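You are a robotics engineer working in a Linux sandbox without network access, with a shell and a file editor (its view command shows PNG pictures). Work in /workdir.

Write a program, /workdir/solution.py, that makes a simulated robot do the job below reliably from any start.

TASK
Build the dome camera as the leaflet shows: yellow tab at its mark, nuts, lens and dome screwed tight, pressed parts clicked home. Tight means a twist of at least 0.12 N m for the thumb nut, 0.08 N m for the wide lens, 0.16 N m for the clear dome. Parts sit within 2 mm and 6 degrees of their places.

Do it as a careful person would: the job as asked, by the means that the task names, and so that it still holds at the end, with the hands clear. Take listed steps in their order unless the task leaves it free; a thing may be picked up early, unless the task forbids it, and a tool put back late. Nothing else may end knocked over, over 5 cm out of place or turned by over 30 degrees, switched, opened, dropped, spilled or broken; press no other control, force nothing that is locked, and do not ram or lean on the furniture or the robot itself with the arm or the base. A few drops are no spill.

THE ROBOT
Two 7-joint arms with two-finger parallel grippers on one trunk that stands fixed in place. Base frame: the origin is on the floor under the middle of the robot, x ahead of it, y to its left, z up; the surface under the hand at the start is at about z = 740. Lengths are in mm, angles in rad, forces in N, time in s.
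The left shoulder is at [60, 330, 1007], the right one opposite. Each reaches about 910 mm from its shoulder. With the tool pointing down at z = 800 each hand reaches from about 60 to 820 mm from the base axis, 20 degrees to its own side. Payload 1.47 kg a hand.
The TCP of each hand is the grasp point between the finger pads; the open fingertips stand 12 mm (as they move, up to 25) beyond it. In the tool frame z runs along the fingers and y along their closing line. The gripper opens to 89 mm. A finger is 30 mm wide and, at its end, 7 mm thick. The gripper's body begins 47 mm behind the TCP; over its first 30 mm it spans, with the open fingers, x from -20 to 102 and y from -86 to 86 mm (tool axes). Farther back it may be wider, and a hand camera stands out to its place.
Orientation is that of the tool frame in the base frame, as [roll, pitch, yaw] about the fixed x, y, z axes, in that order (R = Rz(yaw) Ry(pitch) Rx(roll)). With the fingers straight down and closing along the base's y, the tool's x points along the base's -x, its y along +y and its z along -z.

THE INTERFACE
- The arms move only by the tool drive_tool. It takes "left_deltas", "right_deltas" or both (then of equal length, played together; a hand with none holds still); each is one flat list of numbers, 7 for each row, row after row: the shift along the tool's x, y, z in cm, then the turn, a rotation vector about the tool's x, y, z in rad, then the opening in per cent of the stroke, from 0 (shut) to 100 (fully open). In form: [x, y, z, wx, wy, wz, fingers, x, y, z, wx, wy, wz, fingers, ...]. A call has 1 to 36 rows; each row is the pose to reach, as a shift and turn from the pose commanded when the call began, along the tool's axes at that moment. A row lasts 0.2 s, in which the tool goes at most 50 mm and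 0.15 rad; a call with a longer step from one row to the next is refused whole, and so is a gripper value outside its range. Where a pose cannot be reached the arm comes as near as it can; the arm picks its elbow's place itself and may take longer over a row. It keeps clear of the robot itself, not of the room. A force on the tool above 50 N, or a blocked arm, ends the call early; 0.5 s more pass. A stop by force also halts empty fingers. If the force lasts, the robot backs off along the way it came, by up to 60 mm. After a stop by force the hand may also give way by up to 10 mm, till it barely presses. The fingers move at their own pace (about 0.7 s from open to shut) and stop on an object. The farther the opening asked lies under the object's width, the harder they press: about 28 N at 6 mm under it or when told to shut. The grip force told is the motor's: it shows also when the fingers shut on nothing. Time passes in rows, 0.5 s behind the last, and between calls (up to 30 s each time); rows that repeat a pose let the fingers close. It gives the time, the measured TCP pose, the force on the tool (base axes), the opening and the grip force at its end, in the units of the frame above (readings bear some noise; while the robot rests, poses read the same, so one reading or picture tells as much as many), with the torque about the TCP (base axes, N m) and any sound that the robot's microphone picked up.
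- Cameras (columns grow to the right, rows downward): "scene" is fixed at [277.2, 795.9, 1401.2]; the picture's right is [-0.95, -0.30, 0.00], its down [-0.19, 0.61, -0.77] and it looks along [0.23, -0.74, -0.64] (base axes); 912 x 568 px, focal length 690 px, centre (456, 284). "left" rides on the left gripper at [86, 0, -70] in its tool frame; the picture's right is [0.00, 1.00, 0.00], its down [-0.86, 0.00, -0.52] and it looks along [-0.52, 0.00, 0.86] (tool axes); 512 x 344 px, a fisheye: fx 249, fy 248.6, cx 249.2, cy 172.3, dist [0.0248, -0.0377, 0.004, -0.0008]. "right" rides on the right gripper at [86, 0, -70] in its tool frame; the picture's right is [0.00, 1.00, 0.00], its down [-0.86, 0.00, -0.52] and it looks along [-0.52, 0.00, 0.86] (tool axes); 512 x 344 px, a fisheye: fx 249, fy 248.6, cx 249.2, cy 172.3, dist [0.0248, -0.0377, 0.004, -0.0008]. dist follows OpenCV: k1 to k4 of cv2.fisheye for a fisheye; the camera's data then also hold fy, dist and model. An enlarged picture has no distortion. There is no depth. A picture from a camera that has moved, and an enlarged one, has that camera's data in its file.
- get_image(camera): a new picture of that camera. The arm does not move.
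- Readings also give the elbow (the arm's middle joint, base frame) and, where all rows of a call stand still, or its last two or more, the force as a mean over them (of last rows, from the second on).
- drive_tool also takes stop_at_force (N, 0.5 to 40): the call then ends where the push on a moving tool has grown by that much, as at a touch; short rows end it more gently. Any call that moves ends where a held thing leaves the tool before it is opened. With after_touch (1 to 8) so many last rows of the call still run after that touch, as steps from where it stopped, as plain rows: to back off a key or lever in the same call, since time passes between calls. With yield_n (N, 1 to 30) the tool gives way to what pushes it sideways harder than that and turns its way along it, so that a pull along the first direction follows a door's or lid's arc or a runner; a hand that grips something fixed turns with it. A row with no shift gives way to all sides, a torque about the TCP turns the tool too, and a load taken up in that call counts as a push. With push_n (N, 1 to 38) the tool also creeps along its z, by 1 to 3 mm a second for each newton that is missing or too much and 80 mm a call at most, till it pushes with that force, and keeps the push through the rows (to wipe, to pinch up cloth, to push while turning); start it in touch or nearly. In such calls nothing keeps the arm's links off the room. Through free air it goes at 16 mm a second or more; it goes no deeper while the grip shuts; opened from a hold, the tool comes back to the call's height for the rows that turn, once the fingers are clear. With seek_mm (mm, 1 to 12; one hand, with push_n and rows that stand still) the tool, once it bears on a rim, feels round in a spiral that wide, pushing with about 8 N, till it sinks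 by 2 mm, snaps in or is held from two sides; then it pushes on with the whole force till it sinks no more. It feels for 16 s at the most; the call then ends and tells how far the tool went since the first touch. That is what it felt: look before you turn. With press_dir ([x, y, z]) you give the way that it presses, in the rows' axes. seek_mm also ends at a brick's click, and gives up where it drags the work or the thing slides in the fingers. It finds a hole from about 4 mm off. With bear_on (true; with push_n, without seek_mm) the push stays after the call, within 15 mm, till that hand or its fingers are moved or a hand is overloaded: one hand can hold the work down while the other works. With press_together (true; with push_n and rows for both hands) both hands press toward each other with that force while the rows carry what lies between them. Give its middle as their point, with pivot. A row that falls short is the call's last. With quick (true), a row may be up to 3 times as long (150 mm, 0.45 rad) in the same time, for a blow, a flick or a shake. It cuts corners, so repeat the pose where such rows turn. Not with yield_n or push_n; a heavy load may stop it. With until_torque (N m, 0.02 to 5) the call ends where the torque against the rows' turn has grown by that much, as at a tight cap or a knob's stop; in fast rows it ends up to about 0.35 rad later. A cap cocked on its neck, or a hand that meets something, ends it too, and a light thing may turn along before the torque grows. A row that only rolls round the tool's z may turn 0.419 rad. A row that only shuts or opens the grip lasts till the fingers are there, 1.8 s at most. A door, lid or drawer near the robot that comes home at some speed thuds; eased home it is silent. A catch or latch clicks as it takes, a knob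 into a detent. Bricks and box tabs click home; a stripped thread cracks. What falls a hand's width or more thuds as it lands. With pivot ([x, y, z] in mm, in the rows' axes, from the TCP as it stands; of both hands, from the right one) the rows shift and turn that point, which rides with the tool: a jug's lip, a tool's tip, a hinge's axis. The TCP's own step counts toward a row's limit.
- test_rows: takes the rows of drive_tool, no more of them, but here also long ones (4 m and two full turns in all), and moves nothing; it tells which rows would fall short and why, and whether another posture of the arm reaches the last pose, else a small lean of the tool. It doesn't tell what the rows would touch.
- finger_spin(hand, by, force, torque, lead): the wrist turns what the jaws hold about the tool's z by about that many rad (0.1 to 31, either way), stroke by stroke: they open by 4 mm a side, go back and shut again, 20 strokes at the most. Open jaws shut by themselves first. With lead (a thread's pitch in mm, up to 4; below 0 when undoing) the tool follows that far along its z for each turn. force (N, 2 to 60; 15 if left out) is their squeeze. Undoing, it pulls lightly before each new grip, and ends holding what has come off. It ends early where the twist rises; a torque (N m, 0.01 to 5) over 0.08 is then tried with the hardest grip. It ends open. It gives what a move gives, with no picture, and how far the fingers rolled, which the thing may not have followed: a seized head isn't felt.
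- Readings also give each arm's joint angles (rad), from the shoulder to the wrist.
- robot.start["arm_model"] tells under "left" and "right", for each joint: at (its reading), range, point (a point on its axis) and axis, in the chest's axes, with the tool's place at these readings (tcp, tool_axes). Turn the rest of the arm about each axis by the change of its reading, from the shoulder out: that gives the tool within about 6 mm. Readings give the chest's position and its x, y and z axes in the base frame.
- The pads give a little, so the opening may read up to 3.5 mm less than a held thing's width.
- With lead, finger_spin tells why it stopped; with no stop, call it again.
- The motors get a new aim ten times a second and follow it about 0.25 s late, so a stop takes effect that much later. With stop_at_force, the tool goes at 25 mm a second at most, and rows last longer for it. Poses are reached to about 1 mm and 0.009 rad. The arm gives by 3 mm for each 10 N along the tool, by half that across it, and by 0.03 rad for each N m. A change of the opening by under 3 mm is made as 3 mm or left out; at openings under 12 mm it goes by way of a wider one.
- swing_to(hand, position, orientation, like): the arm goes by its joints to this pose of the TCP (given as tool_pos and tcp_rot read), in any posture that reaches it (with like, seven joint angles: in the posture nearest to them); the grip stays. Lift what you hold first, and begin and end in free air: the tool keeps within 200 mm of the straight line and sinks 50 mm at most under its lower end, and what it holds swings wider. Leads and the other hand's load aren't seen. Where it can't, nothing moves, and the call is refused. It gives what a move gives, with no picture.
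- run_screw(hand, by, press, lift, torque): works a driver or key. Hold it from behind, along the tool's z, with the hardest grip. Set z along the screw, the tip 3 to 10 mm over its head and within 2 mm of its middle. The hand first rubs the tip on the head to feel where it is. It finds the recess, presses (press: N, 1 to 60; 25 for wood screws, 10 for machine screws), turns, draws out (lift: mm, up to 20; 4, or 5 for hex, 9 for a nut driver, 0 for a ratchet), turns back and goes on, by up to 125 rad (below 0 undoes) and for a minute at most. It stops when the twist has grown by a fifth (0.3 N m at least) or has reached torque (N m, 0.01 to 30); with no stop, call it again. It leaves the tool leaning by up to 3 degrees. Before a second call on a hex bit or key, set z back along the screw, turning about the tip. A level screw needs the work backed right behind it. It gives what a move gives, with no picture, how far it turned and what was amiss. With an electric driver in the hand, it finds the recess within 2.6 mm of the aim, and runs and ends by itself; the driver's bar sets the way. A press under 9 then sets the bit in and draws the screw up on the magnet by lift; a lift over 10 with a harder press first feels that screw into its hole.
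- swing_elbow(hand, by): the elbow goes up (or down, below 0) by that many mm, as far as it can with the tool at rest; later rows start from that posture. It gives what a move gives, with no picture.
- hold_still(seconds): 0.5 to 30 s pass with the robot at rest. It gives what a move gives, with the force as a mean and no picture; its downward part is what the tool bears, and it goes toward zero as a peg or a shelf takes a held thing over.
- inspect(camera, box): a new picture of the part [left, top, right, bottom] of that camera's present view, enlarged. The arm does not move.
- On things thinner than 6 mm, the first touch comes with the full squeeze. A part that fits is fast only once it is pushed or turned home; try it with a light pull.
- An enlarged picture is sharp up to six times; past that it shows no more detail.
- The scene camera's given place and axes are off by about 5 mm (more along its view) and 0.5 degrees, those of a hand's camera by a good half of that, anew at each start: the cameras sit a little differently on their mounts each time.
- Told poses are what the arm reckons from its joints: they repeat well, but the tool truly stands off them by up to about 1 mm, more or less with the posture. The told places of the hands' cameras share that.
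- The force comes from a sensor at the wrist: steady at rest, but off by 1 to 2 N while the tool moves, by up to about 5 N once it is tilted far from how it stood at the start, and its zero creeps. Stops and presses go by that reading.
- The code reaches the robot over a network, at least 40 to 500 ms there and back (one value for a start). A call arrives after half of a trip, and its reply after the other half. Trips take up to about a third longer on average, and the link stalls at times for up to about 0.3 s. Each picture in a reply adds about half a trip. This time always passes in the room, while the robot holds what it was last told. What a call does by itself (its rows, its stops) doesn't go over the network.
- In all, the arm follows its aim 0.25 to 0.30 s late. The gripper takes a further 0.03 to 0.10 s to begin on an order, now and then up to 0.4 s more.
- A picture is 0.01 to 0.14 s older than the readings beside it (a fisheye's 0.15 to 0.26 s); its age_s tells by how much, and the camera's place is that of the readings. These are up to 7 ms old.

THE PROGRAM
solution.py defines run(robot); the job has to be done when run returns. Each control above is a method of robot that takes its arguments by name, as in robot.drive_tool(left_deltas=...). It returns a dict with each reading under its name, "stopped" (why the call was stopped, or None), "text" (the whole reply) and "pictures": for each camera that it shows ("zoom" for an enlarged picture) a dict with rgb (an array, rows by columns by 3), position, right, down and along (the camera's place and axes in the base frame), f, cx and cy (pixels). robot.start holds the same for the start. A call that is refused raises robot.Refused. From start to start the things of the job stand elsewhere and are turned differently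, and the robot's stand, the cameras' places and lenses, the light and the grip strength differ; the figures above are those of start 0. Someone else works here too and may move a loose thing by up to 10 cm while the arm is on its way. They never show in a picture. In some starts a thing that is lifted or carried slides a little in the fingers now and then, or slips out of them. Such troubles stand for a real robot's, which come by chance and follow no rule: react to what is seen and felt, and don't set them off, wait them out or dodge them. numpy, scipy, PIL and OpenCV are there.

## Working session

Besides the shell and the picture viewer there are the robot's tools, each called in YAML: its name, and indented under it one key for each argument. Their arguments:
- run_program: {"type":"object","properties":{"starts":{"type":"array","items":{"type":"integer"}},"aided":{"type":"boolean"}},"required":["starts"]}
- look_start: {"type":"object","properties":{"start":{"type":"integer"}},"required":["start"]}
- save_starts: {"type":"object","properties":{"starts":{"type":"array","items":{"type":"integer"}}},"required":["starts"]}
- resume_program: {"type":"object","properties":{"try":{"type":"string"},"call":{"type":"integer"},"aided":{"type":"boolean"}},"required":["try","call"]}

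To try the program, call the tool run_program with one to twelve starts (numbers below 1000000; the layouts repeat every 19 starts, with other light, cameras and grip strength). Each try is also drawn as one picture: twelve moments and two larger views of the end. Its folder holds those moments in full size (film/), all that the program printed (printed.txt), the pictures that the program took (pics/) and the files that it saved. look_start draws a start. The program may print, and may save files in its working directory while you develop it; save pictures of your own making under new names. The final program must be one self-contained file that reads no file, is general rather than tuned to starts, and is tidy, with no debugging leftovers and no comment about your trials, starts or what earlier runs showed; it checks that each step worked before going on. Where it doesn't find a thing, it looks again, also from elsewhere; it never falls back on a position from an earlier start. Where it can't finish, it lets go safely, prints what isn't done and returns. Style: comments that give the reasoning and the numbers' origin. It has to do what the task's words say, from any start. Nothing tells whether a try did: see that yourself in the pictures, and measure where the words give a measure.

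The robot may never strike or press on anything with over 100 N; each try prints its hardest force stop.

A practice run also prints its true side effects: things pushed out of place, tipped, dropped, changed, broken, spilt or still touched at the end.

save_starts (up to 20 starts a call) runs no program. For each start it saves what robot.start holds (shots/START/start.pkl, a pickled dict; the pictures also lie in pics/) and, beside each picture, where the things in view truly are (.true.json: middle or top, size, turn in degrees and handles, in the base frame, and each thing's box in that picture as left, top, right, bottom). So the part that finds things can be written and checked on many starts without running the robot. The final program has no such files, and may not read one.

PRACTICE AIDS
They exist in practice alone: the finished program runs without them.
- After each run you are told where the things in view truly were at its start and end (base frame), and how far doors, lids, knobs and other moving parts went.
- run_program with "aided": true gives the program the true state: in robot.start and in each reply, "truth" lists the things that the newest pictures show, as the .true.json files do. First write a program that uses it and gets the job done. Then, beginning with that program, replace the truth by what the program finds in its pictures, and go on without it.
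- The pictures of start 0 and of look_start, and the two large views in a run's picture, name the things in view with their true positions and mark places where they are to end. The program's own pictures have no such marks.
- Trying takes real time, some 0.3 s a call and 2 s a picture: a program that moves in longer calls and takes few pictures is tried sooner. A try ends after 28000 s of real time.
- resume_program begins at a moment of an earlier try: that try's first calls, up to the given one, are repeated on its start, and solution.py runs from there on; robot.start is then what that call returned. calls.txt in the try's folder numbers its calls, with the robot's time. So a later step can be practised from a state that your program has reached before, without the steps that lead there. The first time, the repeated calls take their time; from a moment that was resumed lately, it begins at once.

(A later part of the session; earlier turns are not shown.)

run_program:
  starts: [55,56,58,59,60,61,62,63,64,65,66,67]
  aided: true

```text
start 55: the program ran to its end; ended at 1844 s after 1009 calls; force stops 0; side effects: none; picture: runs/043_start55/film.png
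truly, at the start (base frame, mm): camera base middle [520.0, -7.0, 752.0], turned 82.0 degrees; spacer sleeve middle [420.0, 322.0, 753.0], turned -118.0 degrees; spacer sleeve middle [665.0, 157.0, 745.0], turned -122.0 degrees; spacer sleeve middle [496.0, 179.0, 753.0], turned -153.0 degrees; round board middle [540.0, 334.0, 763.0], turned -69.0 degrees; drying capsule middle [667.0, 219.0, 747.0], turned -175.0 degrees; light seal middle [484.0, -341.0, 753.0], turned -114.0 degrees; dome liner middle [515.0, -188.0, 760.0], turned -90.0 degrees; thumb nut middle [485.0, 85.0, 746.0], turned -38.0 degrees; thumb nut middle [535.0, 167.0, 754.0], turned -61.0 degrees; thumb nut middle [436.0, 281.0, 754.0], turned -89.0 degrees; microphone middle [286.0, 300.0, 747.0], turned -7.0 degrees; radio card middle [400.0, 214.0, 751.0], turned 146.0 degrees; night module middle [622.0, -91.0, 750.0], turned 3.0 degrees; infrared ring middle [351.0, -65.0, 747.0], turned -35.0 degrees; wide lens middle [332.0, -186.0, 746.0], turned -61.0 degrees
truly, at the end (base frame, mm): camera base middle [525.0, 8.0, 752.0], turned 106.0 degrees; spacer sleeve middle [556.0, -15.0, 749.0], turned -148.0 degrees; spacer sleeve middle [489.0, -3.0, 749.0], turned -130.0 degrees; spacer sleeve middle [540.0, 43.0, 749.0], turned -144.0 degrees; round board middle [525.0, 7.0, 770.0], turned 106.0 degrees; drying capsule middle [501.0, 33.0, 764.0], turned -178.0 degrees; light seal middle [525.0, 7.0, 798.0], turned -72.0 degrees; dome liner middle [525.0, 7.0, 793.0], turned -59.0 degrees; thumb nut middle [488.0, -3.0, 763.0], turned -147.0 degrees; thumb nut middle [539.0, 43.0, 763.0], turned 58.0 degrees; thumb nut middle [556.0, -15.0, 763.0], turned -86.0 degrees; microphone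 middle [518.0, -28.0, 764.0], turned -50.0 degrees; radio card middle [560.0, 17.0, 764.0], turned -74.0 degrees; night module middle [525.0, 7.0, 791.0], turned 104.0 degrees; infrared ring middle [525.0, 7.0, 793.0], turned -25.0 degrees; wide lens middle [525.0, 7.0, 800.0], turned -31.0 degrees
The dome camera is built.

start 56: the program ran to its end; ended at 2411 s after 1186 calls; force stops 0; side effects: none; picture: runs/043_start56/film.png
truly, at the start (base frame, mm): camera base middle [573.0, -20.0, 752.0], turned -85.0 degrees; spacer sleeve middle [476.0, 245.0, 753.0], turned 157.0 degrees; spacer sleeve middle [454.0, 307.0, 753.0], turned 34.0 degrees; spacer sleeve middle [378.0, 109.0, 745.0], turned -47.0 degrees; round board middle [593.0, 349.0, 763.0], turned 103.0 degrees; drying capsule middle [502.0, 144.0, 755.0], turned -89.0 degrees; light seal middle [374.0, -131.0, 745.0], turned 99.0 degrees; dome liner middle [503.0, -181.0, 760.0], turned 86.0 degrees; thumb nut middle [478.0, 10.0, 746.0], turned 108.0 degrees; thumb nut middle [578.0, 176.0, 754.0], turned -75.0 degrees; thumb nut middle [614.0, 242.0, 754.0], turned 14.0 degrees; microphone middle [412.0, 47.0, 747.0], turned -172.0 degrees; radio card middle [477.0, -39.0, 743.0], turned -43.0 degrees; night module middle [674.0, 43.0, 750.0], turned 38.0 degrees; infrared ring middle [376.0, -58.0, 747.0], turned -130.0 degrees; wide lens middle [365.0, -272.0, 746.0], turned 124.0 degrees
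truly, at the end (base frame, mm): camera base middle [585.0, -19.0, 752.0], turned 110.0 degrees; spacer sleeve middle [618.0, -40.0, 749.0], turned -35.0 degrees; spacer sleeve middle [598.0, 17.0, 749.0], turned -177.0 degrees; spacer sleeve middle [550.0, -32.0, 749.0], turned 122.0 degrees; round board middle [585.0, -19.0, 770.0], turned 109.0 degrees; drying capsule middle [560.0, 5.0, 764.0], turned -86.0 degrees; light seal middle [585.0, -20.0, 798.0], turned -144.0 degrees; dome liner middle [585.0, -19.0, 793.0], turned 109.0 degrees; thumb nut middle [549.0, -32.0, 763.0], turned 21.0 degrees; thumb nut middle [597.0, 17.0, 763.0], turned 14.0 degrees; thumb nut middle [617.0, -40.0, 763.0], turned 27.0 degrees; microphone middle [580.0, -55.0, 764.0], turned -152.0 degrees; radio card middle [619.0, -8.0, 764.0], turned -71.0 degrees; night module middle [585.0, -19.0, 791.0], turned 111.0 degrees; infrared ring middle [585.0, -19.0, 793.0], turned -110.0 degrees; wide lens middle [585.0, -19.0, 800.0], turned 109.0 degrees
board: the board has slid in the fingers
infrared ring: the fingers do not get round the part
The dome camera is built.

start 58: the program ran to its end; ended at 2319 s after 1168 calls; force stops 0; side effects: none; picture: runs/043_start58/film.png
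truly, at the start (base frame, mm): camera base middle [586.0, -43.0, 752.0], turned -1.0 degrees; spacer sleeve middle [709.0, 426.0, 745.0], turned 154.0 degrees; spacer sleeve middle [670.0, -84.0, 745.0], turned -105.0 degrees; spacer sleeve middle [580.0, 199.0, 753.0], turned 70.0 degrees; round board middle [667.0, 303.0, 763.0], turned 63.0 degrees; drying capsule middle [715.0, -36.0, 747.0], turned -45.0 degrees; light seal middle [411.0, -247.0, 745.0], turned -98.0 degrees; dome liner middle [449.0, -50.0, 752.0], turned 105.0 degrees; thumb nut middle [623.0, 153.0, 754.0], turned -1.0 degrees; thumb nut middle [548.0, 185.0, 754.0], turned -90.0 degrees; thumb nut middle [651.0, 202.0, 754.0], turned -73.0 degrees; microphone middle [488.0, 428.0, 747.0], turned 12.0 degrees; radio card middle [462.0, 33.0, 743.0], turned 54.0 degrees; night module middle [718.0, 152.0, 758.0], turned 25.0 degrees; infrared ring middle [597.0, -200.0, 755.0], turned -120.0 degrees; wide lens middle [492.0, -225.0, 754.0], turned 106.0 degrees
truly, at the end (base frame, mm): camera base middle [563.0, -18.0, 752.0], turned 72.0 degrees; spacer sleeve middle [528.0, -7.0, 749.0], turned 121.0 degrees; round board middle [563.0, -18.0, 770.0], turned 72.0 degrees; light seal middle [563.0, -18.0, 798.0], turned -78.0 degrees; dome liner middle [563.0, -18.0, 793.0], turned 117.0 degrees; thumb nut middle [527.0, -6.0, 763.0], turned -164.0 degrees; thumb nut middle [595.0, 4.0, 763.0], turned -20.0 degrees; thumb nut middle [577.0, -53.0, 763.0], turned -102.0 degrees; microphone middle [538.0, -43.0, 764.0], turned -36.0 degrees; radio card middle [598.0, -29.0, 764.0], turned -107.0 degrees; night module middle [563.0, -18.0, 791.0], turned 72.0 degrees; infrared ring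 middle [563.0, -18.0, 793.0], turned -101.0 degrees; wide lens middle [563.0, -18.0, 800.0], turned 91.0 degrees; camera shell middle [563.0, -18.0, 765.0], turned -178.0 degrees; clear dome middle [563.0, -18.0, 800.0], turned -103.0 degrees; kit tray middle [604.0, -287.0, 748.0], turned -88.0 degrees
light seal: the light seal has slid in the fingers
housing: the right hand was stopped on its way: stopped in row 5 (right hand): the held thing left the tool; the commanded pose is now the measured one
The dome camera is built.

start 59: the program ran to its end; ended at 1858 s after 1005 calls; force stops 0; side effects: none; picture: runs/043_start59/film.png
truly, at the start (base frame, mm): camera base middle [517.0, 21.0, 752.0], turned -90.0 degrees; spacer sleeve middle [598.0, 31.0, 745.0], turned 163.0 degrees; spacer sleeve middle [480.0, 163.0, 753.0], turned 140.0 degrees; spacer sleeve middle [530.0, 402.0, 753.0], turned -23.0 degrees; round board middle [503.0, 309.0, 763.0], turned -103.0 degrees; drying capsule middle [384.0, 261.0, 755.0], turned -103.0 degrees; light seal middle [247.0, -44.0, 745.0], turned 104.0 degrees; dome liner middle [359.0, -284.0, 760.0], turned -72.0 degrees; thumb nut middle [418.0, 38.0, 746.0], turned 147.0 degrees; thumb nut middle [507.0, 215.0, 754.0], turned -176.0 degrees; thumb nut middle [417.0, 294.0, 754.0], turned -90.0 degrees; microphone middle [282.0, 406.0, 747.0], turned 66.0 degrees; radio card middle [371.0, 14.0, 743.0], turned -148.0 degrees; night module middle [396.0, 86.0, 750.0], turned -44.0 degrees; infrared ring middle [299.0, 42.0, 747.0], turned 23.0 degrees; wide lens middle [256.0, -210.0, 746.0], turned -28.0 degrees
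truly, at the end (base frame, mm): camera base middle [505.0, 22.0, 752.0], turned 80.0 degrees; spacer sleeve middle [468.0, 28.0, 749.0], turned -36.0 degrees; spacer sleeve middle [534.0, 47.0, 749.0], turned -64.0 degrees; spacer sleeve middle [523.0, -12.0, 749.0], turned 111.0 degrees; round board middle [505.0, 21.0, 770.0], turned 80.0 degrees; drying capsule middle [494.0, 56.0, 764.0], turned -115.0 degrees; light seal middle [505.0, 21.0, 798.0], turned 141.0 degrees; dome liner middle [505.0, 22.0, 793.0], turned -37.0 degrees; thumb nut middle [523.0, -12.0, 763.0], turned -145.0 degrees; thumb nut middle [467.0, 28.0, 763.0], turned 36.0 degrees; thumb nut middle [533.0, 47.0, 763.0], turned -11.0 degrees; microphone middle [482.0, -7.0, 764.0], turned -32.0 degrees; radio card middle [540.0, 15.0, 764.0], turned -100.0 degrees; night module middle [505.0, 21.0, 791.0], turned 81.0 degrees; infrared ring middle [505.0, 21.0, 793.0], turned 46.0 degrees; wide lens middle [505.0, 21.0, 800.0], turned -67.0 degrees
The dome camera is built.

start 60: the program ran to its end; ended at 3619 s after 1951 calls; force stops 4, the hardest at 112 N; side effects: none; picture: runs/043_start60/film.png
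truly, at the start (base frame, mm): camera base middle [577.0, -60.0, 752.0], turned 17.0 degrees; spacer sleeve middle [413.0, 79.0, 745.0], turned -15.0 degrees; spacer sleeve middle [461.0, 87.0, 753.0], turned 44.0 degrees; spacer sleeve middle [624.0, 291.0, 753.0], turned -169.0 degrees; round board middle [662.0, 199.0, 763.0], turned 34.0 degrees; drying capsule middle [525.0, 367.0, 747.0], turned -18.0 degrees; light seal middle [430.0, -76.0, 745.0], turned 42.0 degrees; dome liner middle [565.0, -399.0, 760.0], turned 57.0 degrees; thumb nut middle [668.0, 97.0, 754.0], turned 121.0 degrees; thumb nut middle [546.0, 149.0, 754.0], turned 171.0 degrees; thumb nut middle [561.0, 183.0, 754.0], turned 149.0 degrees; microphone middle [412.0, -19.0, 747.0], turned 100.0 degrees; radio card middle [413.0, 232.0, 743.0], turned -135.0 degrees; night module middle [563.0, 239.0, 758.0], turned -178.0 degrees; infrared ring middle [412.0, -242.0, 747.0], turned 108.0 degrees; wide lens middle [415.0, -349.0, 746.0], turned -121.0 degrees
truly, at the end (base frame, mm): camera base middle [545.0, -61.0, 752.0], turned 85.0 degrees; spacer sleeve middle [507.0, -58.0, 749.0], turned 56.0 degrees; spacer sleeve middle [571.0, -33.0, 749.0], turned 84.0 degrees; spacer sleeve middle [566.0, -93.0, 749.0], turned -141.0 degrees; round board middle [545.0, -61.0, 770.0], turned 85.0 degrees; drying capsule middle [531.0, -28.0, 764.0], turned -53.0 degrees; light seal middle [545.0, -63.0, 788.0], turned 54.0 degrees; dome liner middle [544.0, -61.0, 794.0], turned 88.0 degrees; thumb nut middle [507.0, -58.0, 763.0], turned -7.0 degrees; thumb nut middle [571.0, -33.0, 763.0], turned -89.0 degrees; thumb nut middle [565.0, -93.0, 763.0], turned 140.0 degrees; microphone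 middle [526.0, -92.0, 764.0], turned 112.0 degrees; radio card middle [581.0, -64.0, 764.0], turned -95.0 degrees; night module middle [545.0, -62.0, 791.0], turned -28.0 degrees; infrared ring middle [541.0, 15.0, 750.0], turned 107.0 degrees; wide lens middle [544.0, -64.0, 798.0], turned -6.0 degrees
infrared ring: the right hand was stopped on its way: stopped in row 19 (right hand): the held thing left the tool; the commanded pose is now the measured one
infrared ring: the infrared ring does not go home
infrared ring: the infrared ring does not go home
infrared ring: the infrared ring does not go home
infrared ring: the infrared ring does not go home
infrared ring: the infrared ring does not go home
wide lens: the holding hand finds no hold
wide lens: the holding hand finds no hold
wide lens: the wide lens does not get tight
housing: the housing does not go in
housing: the housing does not go home
housing: the housing stands too high to be pressed
Not done: infrared ring, wide lens, clear dome

start 61: the program ran to its end; ended at 2966 s after 1424 calls; force stops 0; side effects: none; picture: runs/043_start61/film.png
truly, at the start (base frame, mm): camera base middle [632.0, -99.0, 752.0], turned -98.0 degrees; spacer sleeve middle [413.0, 284.0, 745.0], turned -43.0 degrees; spacer sleeve middle [490.0, 185.0, 753.0], turned -118.0 degrees; spacer sleeve middle [704.0, -9.0, 745.0], turned -177.0 degrees; round board middle [692.0, 223.0, 763.0], turned -129.0 degrees; drying capsule middle [551.0, 147.0, 755.0], turned 77.0 degrees; light seal middle [545.0, -224.0, 753.0], turned -143.0 degrees; dome liner middle [510.0, -120.0, 752.0], turned -29.0 degrees; thumb nut middle [490.0, -40.0, 746.0], turned -111.0 degrees; thumb nut middle [627.0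, 122.0, 754.0], turned 70.0 degrees; thumb nut middle [595.0, 193.0, 754.0], turned 0.0 degrees; microphone middle [602.0, -5.0, 747.0], turned 2.0 degrees; radio card middle [766.0, -164.0, 743.0], turned -75.0 degrees; night module middle [499.0, 248.0, 758.0], turned -97.0 degrees; infrared ring middle [467.0, -244.0, 755.0], turned -88.0 degrees; wide lens middle [477.0, -353.0, 754.0], turned -59.0 degrees
truly, at the end (base frame, mm): camera base middle [585.0, -70.0, 752.0], turned 121.0 degrees; spacer sleeve middle [553.0, -89.0, 749.0], turned 138.0 degrees; spacer sleeve middle [621.0, -84.0, 749.0], turned 78.0 degrees; round board middle [585.0, -70.0, 770.0], turned 121.0 degrees; drying capsule middle [555.0, -51.0, 764.0], turned 92.0 degrees; light seal middle [586.0, -70.0, 798.0], turned -103.0 degrees; dome liner middle [585.0, -70.0, 793.0], turned -17.0 degrees; thumb nut middle [552.0, -89.0, 763.0], turned -114.0 degrees; thumb nut middle [589.0, -32.0, 763.0], turned -157.0 degrees; thumb nut middle [620.0, -83.0, 763.0], turned 20.0 degrees; radio card middle [783.0, -234.0, 743.0], turned -70.0 degrees; night module middle [585.0, -70.0, 791.0], turned 121.0 degrees; infrared ring middle [585.0, -70.0, 793.0], turned -52.0 degrees; wide lens middle [585.0, -70.0, 800.0], turned -2.0 degrees; camera shell middle [585.0, -70.0, 765.0], turned -29.0 degrees; clear dome middle [585.0, -70.0, 800.0], turned -59.0 degrees
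radio card: the right hand does not reach its place
radio card: the fingers do not get round the part
radio card: the fingers do not get round the part
radio card: the fingers do not get round the part
radio card: the fingers do not get round the part
radio card: the fingers do not get round the part
light seal: the light seal has slid in the fingers
Not done: radio card

start 62: the program ran to its end; ended at 2665 s after 1230 calls; force stops 0; side effects: none; picture: runs/043_start62/film.png
truly, at the start (base frame, mm): camera base middle [433.0, -72.0, 752.0], turned -170.0 degrees; spacer sleeve middle [576.0, -89.0, 745.0], turned -100.0 degrees; spacer sleeve middle [261.0, 314.0, 745.0], turned -31.0 degrees; spacer sleeve middle [251.0, 156.0, 745.0], turned 109.0 degrees; round board middle [490.0, 256.0, 763.0], turned -177.0 degrees; drying capsule middle [257.0, 274.0, 747.0], turned 20.0 degrees; light seal middle [567.0, -133.0, 745.0], turned -170.0 degrees; dome liner middle [315.0, -146.0, 752.0], turned -160.0 degrees; thumb nut middle [550.0, 3.0, 746.0], turned 125.0 degrees; thumb nut middle [424.0, 153.0, 754.0], turned -64.0 degrees; thumb nut middle [503.0, 176.0, 754.0], turned -162.0 degrees; microphone middle [420.0, 370.0, 747.0], turned 85.0 degrees; radio card middle [533.0, -47.0, 743.0], turned 125.0 degrees; night module middle [498.0, 95.0, 758.0], turned -54.0 degrees; infrared ring middle [359.0, -253.0, 755.0], turned 7.0 degrees; wide lens middle [240.0, -345.0, 746.0], turned 143.0 degrees
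truly, at the end (base frame, mm): camera base middle [445.0, -41.0, 752.0], turned 72.0 degrees; spacer sleeve middle [459.0, -77.0, 749.0], turned 139.0 degrees; spacer sleeve middle [477.0, -20.0, 749.0], turned -56.0 degrees; spacer sleeve middle [410.0, -29.0, 749.0], turned -13.0 degrees; round board middle [446.0, -41.0, 770.0], turned 72.0 degrees; drying capsule middle [440.0, -6.0, 764.0], turned 122.0 degrees; light seal middle [446.0, -41.0, 798.0], turned -48.0 degrees; dome liner middle [446.0, -41.0, 793.0], turned -146.0 degrees; thumb nut middle [409.0, -29.0, 763.0], turned 76.0 degrees; thumb nut middle [477.0, -20.0, 763.0], turned 19.0 degrees; thumb nut middle [458.0, -77.0, 763.0], turned -177.0 degrees; microphone middle [420.0, -66.0, 764.0], turned 37.0 degrees; radio card middle [480.0, -53.0, 764.0], turned -108.0 degrees; night module middle [446.0, -41.0, 791.0], turned 71.0 degrees; infrared ring middle [446.0, -41.0, 793.0], turned 23.0 degrees; wide lens middle [446.0, -41.0, 800.0], turned -88.0 degrees
light seal: the light seal has slid in the fingers
The dome camera is built.

start 63: the program ran to its end; ended at 2474 s after 1057 calls; force stops 0; side effects: none; picture: runs/043_start63/film.png
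truly, at the start (base frame, mm): camera base middle [534.0, -89.0, 752.0], turned 177.0 degrees; spacer sleeve middle [518.0, 0.0, 745.0], turned 58.0 degrees; spacer sleeve middle [663.0, 19.0, 745.0], turned 41.0 degrees; spacer sleeve middle [671.0, -24.0, 745.0], turned 150.0 degrees; round board middle [687.0, 245.0, 763.0], turned -166.0 degrees; drying capsule middle [480.0, 237.0, 747.0], turned 78.0 degrees; light seal middle [595.0, -400.0, 753.0], turned 18.0 degrees; dome liner middle [681.0, -213.0, 760.0], turned 127.0 degrees; thumb nut middle [562.0, 121.0, 754.0], turned -85.0 degrees; thumb nut middle [584.0, 194.0, 754.0], turned 17.0 degrees; thumb nut middle [542.0, 291.0, 754.0], turned -65.0 degrees; microphone middle [507.0, 158.0, 755.0], turned -4.0 degrees; radio card middle [727.0, -86.0, 743.0], turned 51.0 degrees; night module middle [778.0, -91.0, 750.0], turned 70.0 degrees; infrared ring middle [598.0, -322.0, 755.0], turned -87.0 degrees; wide lens middle [468.0, -296.0, 746.0], turned -141.0 degrees
truly, at the end (base frame, mm): camera base middle [545.0, -75.0, 752.0], turned 110.0 degrees; spacer sleeve middle [510.0, -88.0, 749.0], turned -17.0 degrees; spacer sleeve middle [578.0, -95.0, 749.0], turned -46.0 degrees; spacer sleeve middle [557.0, -39.0, 749.0], turned 83.0 degrees; round board middle [545.0, -75.0, 770.0], turned 110.0 degrees; drying capsule middle [519.0, -51.0, 764.0], turned 83.0 degrees; light seal middle [545.0, -75.0, 798.0], turned 152.0 degrees; dome liner middle [545.0, -75.0, 793.0], turned 145.0 degrees; thumb nut middle [509.0, -88.0, 763.0], turned -96.0 degrees; thumb nut middle [577.0, -95.0, 763.0], turned 29.0 degrees; thumb nut middle [556.0, -39.0, 763.0], turned 43.0 degrees; microphone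 middle [540.0, -111.0, 764.0], turned -58.0 degrees; infrared ring middle [545.0, -75.0, 793.0], turned -41.0 degrees; wide lens middle [545.0, -75.0, 800.0], turned -148.0 degrees; camera shell middle [545.0, -75.0, 765.0], turned 157.0 degrees; clear dome middle [545.0, -75.0, 800.0], turned 10.0 degrees
The dome camera is built.

start 64: the program ran to its end; ended at 2135 s after 1111 calls; force stops 0; side effects: none; picture: runs/043_start64/film.png
truly, at the start (base frame, mm): camera base middle [518.0, 3.0, 752.0], turned 91.0 degrees; spacer sleeve middle [475.0, 91.0, 745.0], turned -41.0 degrees; spacer sleeve middle [367.0, 284.0, 753.0], turned -95.0 degrees; spacer sleeve middle [489.0, 225.0, 753.0], turned -20.0 degrees; round board middle [529.0, 312.0, 763.0], turned -108.0 degrees; drying capsule middle [656.0, 455.0, 747.0], turned 62.0 degrees; light seal middle [474.0, -307.0, 753.0], turned 165.0 degrees; dome liner middle [307.0, -135.0, 752.0], turned -111.0 degrees; thumb nut middle [427.0, 230.0, 754.0], turned -128.0 degrees; thumb nut middle [433.0, 281.0, 754.0], turned 135.0 degrees; thumb nut middle [417.0, 324.0, 754.0], turned 65.0 degrees; microphone middle [440.0, 476.0, 747.0], turned 122.0 degrees; radio card middle [321.0, 111.0, 743.0], turned 145.0 degrees; night module middle [370.0, 7.0, 750.0], turned -56.0 degrees; infrared ring middle [457.0, -159.0, 755.0], turned -178.0 degrees; wide lens middle [428.0, -235.0, 754.0], turned -91.0 degrees
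truly, at the end (base frame, mm): camera base middle [536.0, 16.0, 752.0], turned 81.0 degrees; spacer sleeve middle [555.0, -17.0, 749.0], turned -65.0 degrees; spacer sleeve middle [565.0, 42.0, 749.0], turned -138.0 degrees; spacer sleeve middle [499.0, 22.0, 749.0], turned -58.0 degrees; round board middle [536.0, 16.0, 770.0], turned 81.0 degrees; drying capsule middle [525.0, 50.0, 764.0], turned 38.0 degrees; light seal middle [536.0, 16.0, 798.0], turned -156.0 degrees; dome liner middle [536.0, 16.0, 793.0], turned -107.0 degrees; thumb nut middle [499.0, 22.0, 763.0], turned 110.0 degrees; thumb nut middle [564.0, 42.0, 763.0], turned -145.0 degrees; thumb nut middle [555.0, -17.0, 763.0], turned 29.0 degrees; microphone middle [514.0, -13.0, 764.0], turned 83.0 degrees; radio card middle [572.0, 10.0, 764.0], turned -100.0 degrees; night module middle [536.0, 16.0, 791.0], turned 81.0 degrees; infrared ring middle [536.0, 16.0, 793.0], turned -151.0 degrees; wide lens middle [536.0, 16.0, 800.0], turned -67.0 degrees
thumb nut: the fingers do not get round the part
The dome camera is built.

start 65: the program ran to its end; ended at 2672 s after 1228 calls; force stops 0; side effects: none; picture: runs/043_start65/film.png
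truly, at the start (base frame, mm): camera base middle [626.0, 67.0, 752.0], turned 149.0 degrees; spacer sleeve middle [470.0, 444.0, 753.0], turned -157.0 degrees; spacer sleeve middle [581.0, 290.0, 753.0], turned 162.0 degrees; spacer sleeve middle [659.0, 216.0, 753.0], turned 126.0 degrees; round board middle [672.0, 385.0, 763.0], turned 154.0 degrees; drying capsule middle [807.0, 284.0, 747.0], turned 113.0 degrees; light seal middle [446.0, 22.0, 745.0], turned 46.0 degrees; dome liner middle [512.0, -226.0, 760.0], turned 71.0 degrees; thumb nut middle [607.0, 258.0, 754.0], turned -13.0 degrees; thumb nut middle [541.0, 330.0, 754.0], turned -178.0 degrees; thumb nut middle [534.0, 450.0, 754.0], turned -6.0 degrees; microphone middle [502.0, 250.0, 755.0], turned 147.0 degrees; radio card middle [412.0, 390.0, 743.0], turned 91.0 degrees; night module middle [699.0, 273.0, 758.0], turned 119.0 degrees; infrared ring middle [471.0, 100.0, 747.0], turned 89.0 degrees; wide lens middle [509.0, -139.0, 754.0], turned -64.0 degrees
truly, at the end (base frame, mm): camera base middle [591.0, 44.0, 752.0], turned 118.0 degrees; spacer sleeve middle [599.0, 81.0, 749.0], turned 126.0 degrees; round board middle [592.0, 44.0, 770.0], turned 118.0 degrees; light seal middle [592.0, 44.0, 798.0], turned 43.0 degrees; dome liner middle [591.0, 44.0, 793.0], turned 98.0 degrees; thumb nut middle [626.0, 28.0, 763.0], turned -11.0 degrees; thumb nut middle [558.0, 26.0, 763.0], turned 57.0 degrees; thumb nut middle [598.0, 81.0, 763.0], turned -73.0 degrees; microphone middle [592.0, 8.0, 764.0], turned 145.0 degrees; radio card middle [624.0, 60.0, 764.0], turned -62.0 degrees; night module middle [592.0, 44.0, 791.0], turned 118.0 degrees; infrared ring middle [592.0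, 44.0, 793.0], turned 95.0 degrees; wide lens middle [592.0, 44.0, 800.0], turned -34.0 degrees; camera shell middle [591.0, 44.0, 765.0], turned -111.0 degrees; clear dome middle [591.0, 44.0, 800.0], turned -68.0 degrees; kit tray middle [593.0, 330.0, 748.0], turned -90.0 degrees
board: the board has slid in the fingers
clear dome: the holding hand finds no hold
The dome camera is built.

start 66: the program ran to its end; ended at 1896 s after 1029 calls; force stops 0; side effects: none; picture: runs/043_start66/film.png
truly, at the start (base frame, mm): camera base middle [506.0, -92.0, 752.0], turned -176.0 degrees; spacer sleeve middle [326.0, -123.0, 745.0], turned -116.0 degrees; spacer sleeve middle [548.0, 317.0, 745.0], turned -74.0 degrees; spacer sleeve middle [418.0, 203.0, 753.0], turned -123.0 degrees; round board middle [559.0, 159.0, 763.0], turned -142.0 degrees; drying capsule middle [410.0, 249.0, 755.0], turned -134.0 degrees; light seal middle [322.0, -478.0, 745.0], turned -77.0 degrees; dome liner middle [524.0, -302.0, 760.0], turned 31.0 degrees; thumb nut middle [527.0, 13.0, 754.0], turned -173.0 degrees; thumb nut middle [444.0, 103.0, 754.0], turned 11.0 degrees; thumb nut middle [429.0, 162.0, 754.0], turned 154.0 degrees; microphone middle [388.0, -73.0, 747.0], turned -22.0 degrees; radio card middle [607.0, 13.0, 751.0], turned 95.0 degrees; night module middle [659.0, -104.0, 750.0], turned 64.0 degrees; infrared ring middle [333.0, -319.0, 747.0], turned -97.0 degrees; wide lens middle [398.0, -420.0, 754.0], turned -20.0 degrees
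truly, at the end (base frame, mm): camera base middle [513.0, -105.0, 752.0], turned 18.0 degrees; spacer sleeve middle [500.0, -69.0, 749.0], turned 62.0 degrees; spacer sleeve middle [492.0, -137.0, 749.0], turned 84.0 degrees; spacer sleeve middle [548.0, -118.0, 749.0], turned 43.0 degrees; round board middle [512.0, -105.0, 770.0], turned 18.0 degrees; drying capsule middle [537.0, -79.0, 764.0], turned -25.0 degrees; light seal middle [512.0, -105.0, 798.0], turned 31.0 degrees; dome liner middle [513.0, -105.0, 793.0], turned 63.0 degrees; thumb nut middle [548.0, -117.0, 763.0], turned -155.0 degrees; thumb nut middle [501.0, -69.0, 763.0], turned -105.0 degrees; thumb nut middle [492.0, -136.0, 763.0], turned 69.0 degrees; microphone middle [477.0, -99.0, 764.0], turned -3.0 degrees; radio card middle [523.0, -139.0, 764.0], turned -162.0 degrees; night module middle [512.0, -105.0, 791.0], turned 18.0 degrees; infrared ring middle [512.0, -105.0, 793.0], turned -57.0 degrees; wide lens middle [512.0, -105.0, 800.0], turned 25.0 degrees
The dome camera is built.

start 67: the program ran to its end; ended at 1998 s after 1085 calls; force stops 0; side effects: none; picture: runs/043_start67/film.png
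truly, at the start (base frame, mm): camera base middle [551.0, 21.0, 752.0], turned -74.0 degrees; spacer sleeve middle [630.0, 123.0, 745.0], turned -90.0 degrees; spacer sleeve middle [421.0, 126.0, 745.0], turned 108.0 degrees; spacer sleeve middle [420.0, 61.0, 745.0], turned -102.0 degrees; round board middle [539.0, 406.0, 763.0], turned -43.0 degrees; drying capsule middle [398.0, 236.0, 755.0], turned 21.0 degrees; light seal middle [305.0, -174.0, 745.0], turned -150.0 degrees; dome liner middle [492.0, -163.0, 760.0], turned -112.0 degrees; thumb nut middle [492.0, 235.0, 754.0], turned 116.0 degrees; thumb nut middle [496.0, 297.0, 754.0], turned 120.0 degrees; thumb nut middle [431.0, 344.0, 754.0], turned -160.0 degrees; microphone middle [375.0, 454.0, 755.0], turned -79.0 degrees; radio card middle [357.0, 90.0, 743.0], turned 121.0 degrees; night module middle [531.0, 214.0, 758.0], turned -77.0 degrees; infrared ring middle [433.0, 6.0, 747.0], turned 82.0 degrees; wide lens middle [378.0, -210.0, 754.0], turned -178.0 degrees
truly, at the end (base frame, mm): camera base middle [536.0, 62.0, 752.0], turned 93.0 degrees; spacer sleeve middle [499.0, 59.0, 749.0], turned -83.0 degrees; spacer sleeve middle [559.0, 93.0, 749.0], turned 69.0 degrees; round board middle [536.0, 62.0, 770.0], turned 92.0 degrees; drying capsule middle [518.0, 94.0, 764.0], turned 38.0 degrees; light seal middle [537.0, 62.0, 798.0], turned -163.0 degrees; dome liner middle [536.0, 62.0, 793.0], turned -94.0 degrees; thumb nut middle [558.0, 93.0, 763.0], turned -156.0 degrees; thumb nut middle [561.0, 33.0, 763.0], turned 108.0 degrees; thumb nut middle [498.0, 60.0, 763.0], turned 50.0 degrees; microphone middle [521.0, 30.0, 764.0], turned -107.0 degrees; radio card middle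 [572.0, 64.0, 764.0], turned -87.0 degrees; night module middle [536.0, 62.0, 791.0], turned 93.0 degrees; infrared ring middle [536.0, 62.0, 793.0], turned 104.0 degrees; wide lens middle [536.0, 62.0, 800.0], turned -180.0 degrees; camera shell middle [536.0, 62.0, 765.0], turned -158.0 degrees
radio card: the right hand was stopped on its way: stopped in row 18 (right hand): the held thing left the tool; the commanded pose is now the measured one
The dome camera is built.
```

```bash
cd /workdir; for s in 55 56 58 59 60 61 62 63 64 65 66 67; do echo == $s; grep -n "TROUBLE\|END real\|REFUSED" runs/043_start$s/trace.txt | cut -c1-200; done
```

```text
== 55
1503:1009 1843.5  END real 5742 cpu 156
== 56
200: 154  320.6    TROUBLE find_load the board has slid in the fingers
1220: 829 1690.9     TROUBLE close_on the fingers do not get round the part
1721:1186 2410.7  END real 7519 cpu 210
== 58
1278: 858 1723.7    TROUBLE find_load the light seal has slid in the fingers
1409: 962 1924.9   TROUBLE do the right hand was stopped on its way: stopped in row 5 (right hand): the held thing left the tool; the commanded pose is now the measured one
1684:1168 2318.7  END real 6904 cpu 183
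== 59
1497:1005 1858.1  END real 5927 cpu 157
== 60
1081: 718 1364.2   TROUBLE do the right hand was stopped on its way: stopped in row 19 (right hand): the held thing left the tool; the commanded pose is now the measured one
1195: 837 1601.2    TROUBLE press_home the infrared ring does not go home
1268: 905 1722.1    TROUBLE press_home the infrared ring does not go home
1348: 980 1849.9    TROUBLE press_home the infrared ring does not go home
1425:1052 1975.4    TROUBLE press_home the infrared ring does not go home
1502:1124 2101.5    TROUBLE press_home the infrared ring does not go home
1622:1223 2317.1     TROUBLE hold_down the holding hand finds no hold
1733:1324 2538.1     TROUBLE hold_down the holding hand finds no hold
2102:1570 2987.2   TROUBLE do the wide lens does not get tight
2205:1638 3100.7   TROUBLE do the housing does not go in
2406:1797 3360.1    TROUBLE press_home the housing does not go home
2454:1846 3447.8    TROUBLE press_home the housing stands too high to be pressed
2583:1951 3619.0  END real 11469 cpu 330
== 61
854: 582 1205.0     TROUBLE pick the right hand does not reach its place
924: 649 1359.7      TROUBLE close_on the fingers do not get round the part
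991: 713 1508.3      TROUBLE close_on the fingers do not get round the part
1056: 775 1648.6      TROUBLE close_on the fingers do not get round the part
1120: 836 1789.5      TROUBLE close_on the fingers do not get round the part
1186: 899 1932.8      TROUBLE close_on the fingers do not get round the part
1596:1191 2506.4    TROUBLE find_load the light seal has slid in the fingers
1923:1424 2965.8  END real 7880 cpu 311
== 62
1509: 986 2134.7    TROUBLE find_load the light seal has slid in the fingers
1847:1230 2664.8  END real 8181 cpu 181
== 63
1594:1057 2473.3  END real 8035 cpu 159
== 64
245: 179  353.5     TROUBLE close_on the fingers do not get round the part
1630:1111 2134.9  END real 6648 cpu 181
== 65
198: 149  344.4    TROUBLE find_load the board has slid in the fingers
1655:1111 2418.9     TROUBLE hold_down the holding hand finds no hold
1785:1228 2671.9  END real 8078 cpu 198
== 66
1531:1029 1896.0  END real 6233 cpu 151
== 67
825: 566 1086.5      TROUBLE put_down the right hand was stopped on its way: stopped in row 18 (right hand): the held thing left the tool; the commanded pose is now the measured one
1599:1085 1997.6  END real 6383 cpu 179
```

```bash
cd /workdir && cat tw.py; python3 tw.py 043 | cut -c1-260
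```

```text
import sys,re,glob
run=sys.argv[1]; pat=sys.argv[2] if len(sys.argv)>2 else ''
for d in sorted(glob.glob(f'runs/{run}_start*')):
    L=open(d+'/trace.txt').read().split('\n'); cur=None
    for l in L:
        if 'TIGHTEN' in l: cur=[d[-2:],l.split()[0],' '.join(l.split()[3:6])[:22]]; z=None; opened=False
        elif cur is not None:
            m=re.search(r' g([\d.]+)/(\d+)',l)
            if m and (' . '+cur[2][0].upper()) in l: opened=int(m[2])<3
            m=re.search(r'twist (-?[\d.]+)',l)
            if m:
                if opened: z=float(m[1]); cur.append('|')
                else: cur.append('%d'%round(1000*(float(m[1])-z)))
            if '= tighten' in l or 'TROUBLE' in l:
                if re.search(pat,cur[2]): print(' '.join(cur),'T' if 'TROUBLE' in l else '')
                cur=None
55 223 left thumb nut@[ | -17 19 | -2 0 12 | 26 17 21 | 16 14 23 | 13 20 8 | 14 12 27 | 26 177 | 142 112 63 66 34 14 -12 95 196 
55 358 left thumb nut@[-29.55 | 1 30 | -27 -24 -16 | -28 -9 -1 | -5 -6 19 | 2 7 45 | -6 8 17 | 25 60 -28 | 164 | 141 181 
55 490 left thumb nut@[ | -28 -20 | -12 -18 | -14 -12 | -16 13 | 9 23 25 | 29 31 29 | 26 99 37 | 50 180 | -15 74 169 
55 786 right wide lens@[ | 169 | 149 
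55 972 right clear dome@[ | 219 264 | 257 
56 310 left thumb nut@[ | -29 -20 | -15 -7 | 13 21 | 8 31 34 | 38 46 54 | 24 21 67 | 48 46 70 3 | 145 141 127 84 94 54 41 21 -1 | 216 | 205 
56 455 left thumb nut@[-29.55 | 10 -9 | -20 8 25 | 14 -18 26 | 23 -3 25 | 15 26 20 | 7 1 -11 | 50 54 152 | 145 79 88 24 49 38 5 29 165 | 161 
56 596 left thumb nut@[ | -16 24 | -4 12 21 | 10 -21 14 | -24 -18 26 | -4 29 20 | 23 -6 19 | 17 63 50 | 159 236 | -15 40 126 227 
56 964 right wide lens@[ | 105 115 129 | 131 
56 1153 right clear dome@[ | 234 | 250 
58 238 left thumb nut@[ | -4 -18 | -13 0 | -20 -30 | -2 8 | 11 38 34 | 25 21 36 | 16 84 39 | -1 183 | 8 22 90 180 
58 373 left thumb nut@[-29.55 | -11 15 | 19 32 20 | -5 12 25 | 16 -5 18 | 13 29 35 | 4 35 44 | 33 36 168 | 161 
58 504 left thumb nut@[ | 0 -17 | -27 -19 | -3 -4 | -16 -19 | 8 5 | 29 35 32 | 40 31 -7 | 224 | 12 99 198 
58 822 right wide lens@[ | 94 159 | 147 
58 1132 right clear dome@[ | 203 237 | 267 
59 223 left thumb nut@[ | -27 -11 | -11 10 | 8 20 19 | -6 -7 16 | 20 4 33 | 26 43 53 | 58 53 1 | 91 83 -22 15 | 131 169 | 220 
59 370 right thumb nut@[-29.5 | -5 -8 | -6 -8 | 0 26 | 23 2 22 | 31 42 37 | 20 19 46 | -31 19 122 | 184 | 199 
59 509 left thumb nut@[ | -12 -7 | -4 -10 | -18 -7 | 11 16 | 22 25 22 | 3 13 22 | 56 81 42 | 177 | 44 121 221 
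59 801 right wide lens@[ | 102 133 | 159 
59 970 right clear dome@[ | 240 | 263 
60 229 left thumb nut@[ | -17 15 | 4 -6 1 | -7 -11 20 | 17 24 35 | 6 13 36 | 31 37 43 | 30 92 -9 | 208 | 148 243 
60 361 left thumb nut@[-29.55 | -15 7 | 10 21 | 16 -13 38 | 4 37 32 | 10 24 35 | 10 -10 17 | 42 50 182 | 137 116 96 39 37 2 -27 60 148 242 
60 501 left thumb nut@[ | -26 -31 | -18 -10 | 6 1 | 33 20 37 | 31 21 41 | 0 21 26 | 43 45 -17 | 126 164 | 203 
60 1212 right wide lens@[ | T
60 1313 right wide lens@[ | T
60 1417 right wide lens@[ | 17 45 24 | 5 17 -2 -8 | -9 -3 4 1 | 9 28 6 9 | -7 -11 -2 | -12 -14 -14 | -1 -9 32 | 13 -7 -4 | -4 -6 5 | 9 3 33 | -1 -22 -3 | 26 -9 12 | 21 1 18 | -6 4 3 | 10 -4 6 | 15 9 17 | -9 5 -15 | -2 -5 -16 | 1 -9 -10 | 14 0 6 | -10 -7 -2 | 1
61 238 right thumb nut@[ | -41 -15 | -15 -6 | -25 4 | -5 5 | 24 29 40 | 33 57 59 | 51 56 80 | 10 206 | -9 -4 38 137 230 
61 376 left thumb nut@[-29.55 | 13 19 | 27 -13 4 | -10 -3 1 | 1 24 21 | -4 -8 24 | -6 30 29 | 22 -15 -17 | 139 147 122 85 87 53 25 -5 | 167 | 152 226 
61 513 left thumb nut@[ | 14 23 | -13 -17 22 | -14 11 15 | -18 -8 14 | -7 14 35 | 14 15 24 | 6 109 84 | -31 138 212 | -5 -29 57 155 250 
61 1151 right wide lens@[ | 94 151 | 187 
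61 1392 right clear dome@[ | 225 387 | 487 
62 257 right thumb nut@[ | -25 -13 | -18 -3 | -17 -11 | 20 23 40 | -22 -9 33 | 42 44 54 | 35 49 -2 | 139 149 117 65 71 33 -2 -15 -16 | 199 | 234 
62 403 left thumb nut@[-29.55 | 14 17 | 3 26 18 | 28 14 34 | -4 17 25 | -8 28 20 | 44 56 48 | 36 152 148 103 117 140 | 51 23 -6 31 129 190 | 39 26 -16 25 127 227 
62 546 left thumb nut@[ | -8 -12 | -9 -8 | -4 6 | -6 38 | 10 24 24 | 35 29 47 | 18 113 121 49 | 18 18 161 | 24 -2 51 127 219 
62 883 right wide lens@[ | -12 20 18 | -24 -2 -12 | -32 3 14 | -4 21 8 | 35 33 33 | 11 15 31 18 | 2 22 14 26 | -8 27 18 17 | 2 22 28 | -12 9 34 | -21 25 30 68 | 77 84 105 107 116 154 | 155 
62 1193 right clear dome@[ | 210 249 | 248 
63 220 right thumb nut@[ | 7 3 | 3 -12 | -16 -3 | 12 -2 18 | 8 29 9 | 30 10 5 | 42 45 138 | 122 107 95 53 36 21 5 84 194 | 102 76 70 30 11 3 -15 84 164 
63 365 left thumb nut@[-29.55 | -12 7 | 17 21 17 | 0 28 43 | 57 5 53 | 17 10 34 | 51 44 23 | 17 56 180 | 128 123 77 63 12 15 -10 86 200 
63 505 left thumb nut@[ | 2 14 | -11 4 24 | -5 -1 37 | -22 13 8 | 25 34 32 | -4 36 29 | 20 184 | 125 80 66 44 28 -12 29 112 179 
63 839 right wide lens@[ | 100 133 | 148 
63 1022 right clear dome@[ | 190 227 240 | 495 
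64 309 left thumb nut@[ | -35 2 | 15 -17 | -7 -15 16 | 6 -11 31 | -3 -1 19 | 13 -7 48 | 39 59 106 | -5 42 212 | 66 19 -9 57 167 
64 444 left thumb nut@[-29.55 | -1 5 | 26 26 8 | 11 4 23 | 23 -4 14 | 4 3 37 | 21 20 16 | 27 -22 28 | 127 95 73 53 12 -10 22 | 195 | 206 
64 582 left thumb nut@[ | -36 -32 | -40 -23 | -21 9 | -20 -1 | 24 39 38 | 18 33 33 | 3 75 22 | 112 207 | 76 141 249 
64 897 right wide lens@[ | 118 129 | 141 
64 1073 right clear dome@[ | 181 222 229 368 | 497 
65 296 left thumb nut@[ | -17 4 | 7 19 | -12 -11 18 | 11 21 29 | -1 1 44 | 30 37 63 | 48 57 117 88 | 3 -8 100 168 | 32 -23 -25 92 176 
65 436 left thumb nut@[-29.55 | -16 5 | 21 20 11 | -5 40 33 | -15 18 29 | 1 44 30 | 10 12 37 | 22 -2 176 | 140 98 108 74 32 25 -17 -9 46 136 211 
65 573 left thumb nut@[ | -13 -15 | -11 -7 | 6 -17 | -18 6 | 29 29 22 | 35 30 33 | 22 102 111 | 5 -24 131 199 | 13 -3 -22 73 164 
65 928 right wide lens@[ | 147 | 165 
65 1098 right clear dome@[ | T
65 1198 left clear dome@[ | 258 | 239 
66 221 right thumb nut@[ | -20 -22 | -13 -21 | -4 -10 | -14 15 | 0 -5 19 | 28 2 38 | 36 -4 174 | 186 
66 354 left thumb nut@[-29.55 | -1 28 | 32 -14 24 | -12 -2 2 | -12 2 16 | -24 1 19 | 30 42 34 | 27 37 64 | 33 -15 176 | 162 
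66 499 right thumb nut@[ | -14 -16 | -22 -10 | -9 -10 | -10 -8 | 3 33 | 1 33 37 | 55 15 -17 | 119 132 107 70 38 15 -3 0 | 237 | 233 
66 827 right wide lens@[ | 105 127 | 169 
66 997 right clear dome@[ | 267 | 378 
67 205 left thumb nut@[ | 13 6 | 5 26 34 | -3 18 -2 | 1 29 23 | 19 33 41 | 35 59 47 | 31 58 56 | 162 | 207 
67 343 left thumb nut@[-29.55 | -20 -17 | 2 -4 | -6 -12 | 3 -10 | 17 24 18 | 33 38 42 | 43 21 124 | 78 49 32 -23 86 182 | 106 49 41 31 -17 13 133 230 
67 492 left thumb nut@[ | -13 23 | 6 5 14 | -4 1 33 | -10 11 21 | 11 35 36 | 10 33 40 | 51 24 167 | 144 136 114 68 68 47 21 15 115 171 
67 862 right wide lens@[ | 71 132 | 189 
67 1048 right clear dome@[ | 205 235 | 398 
```

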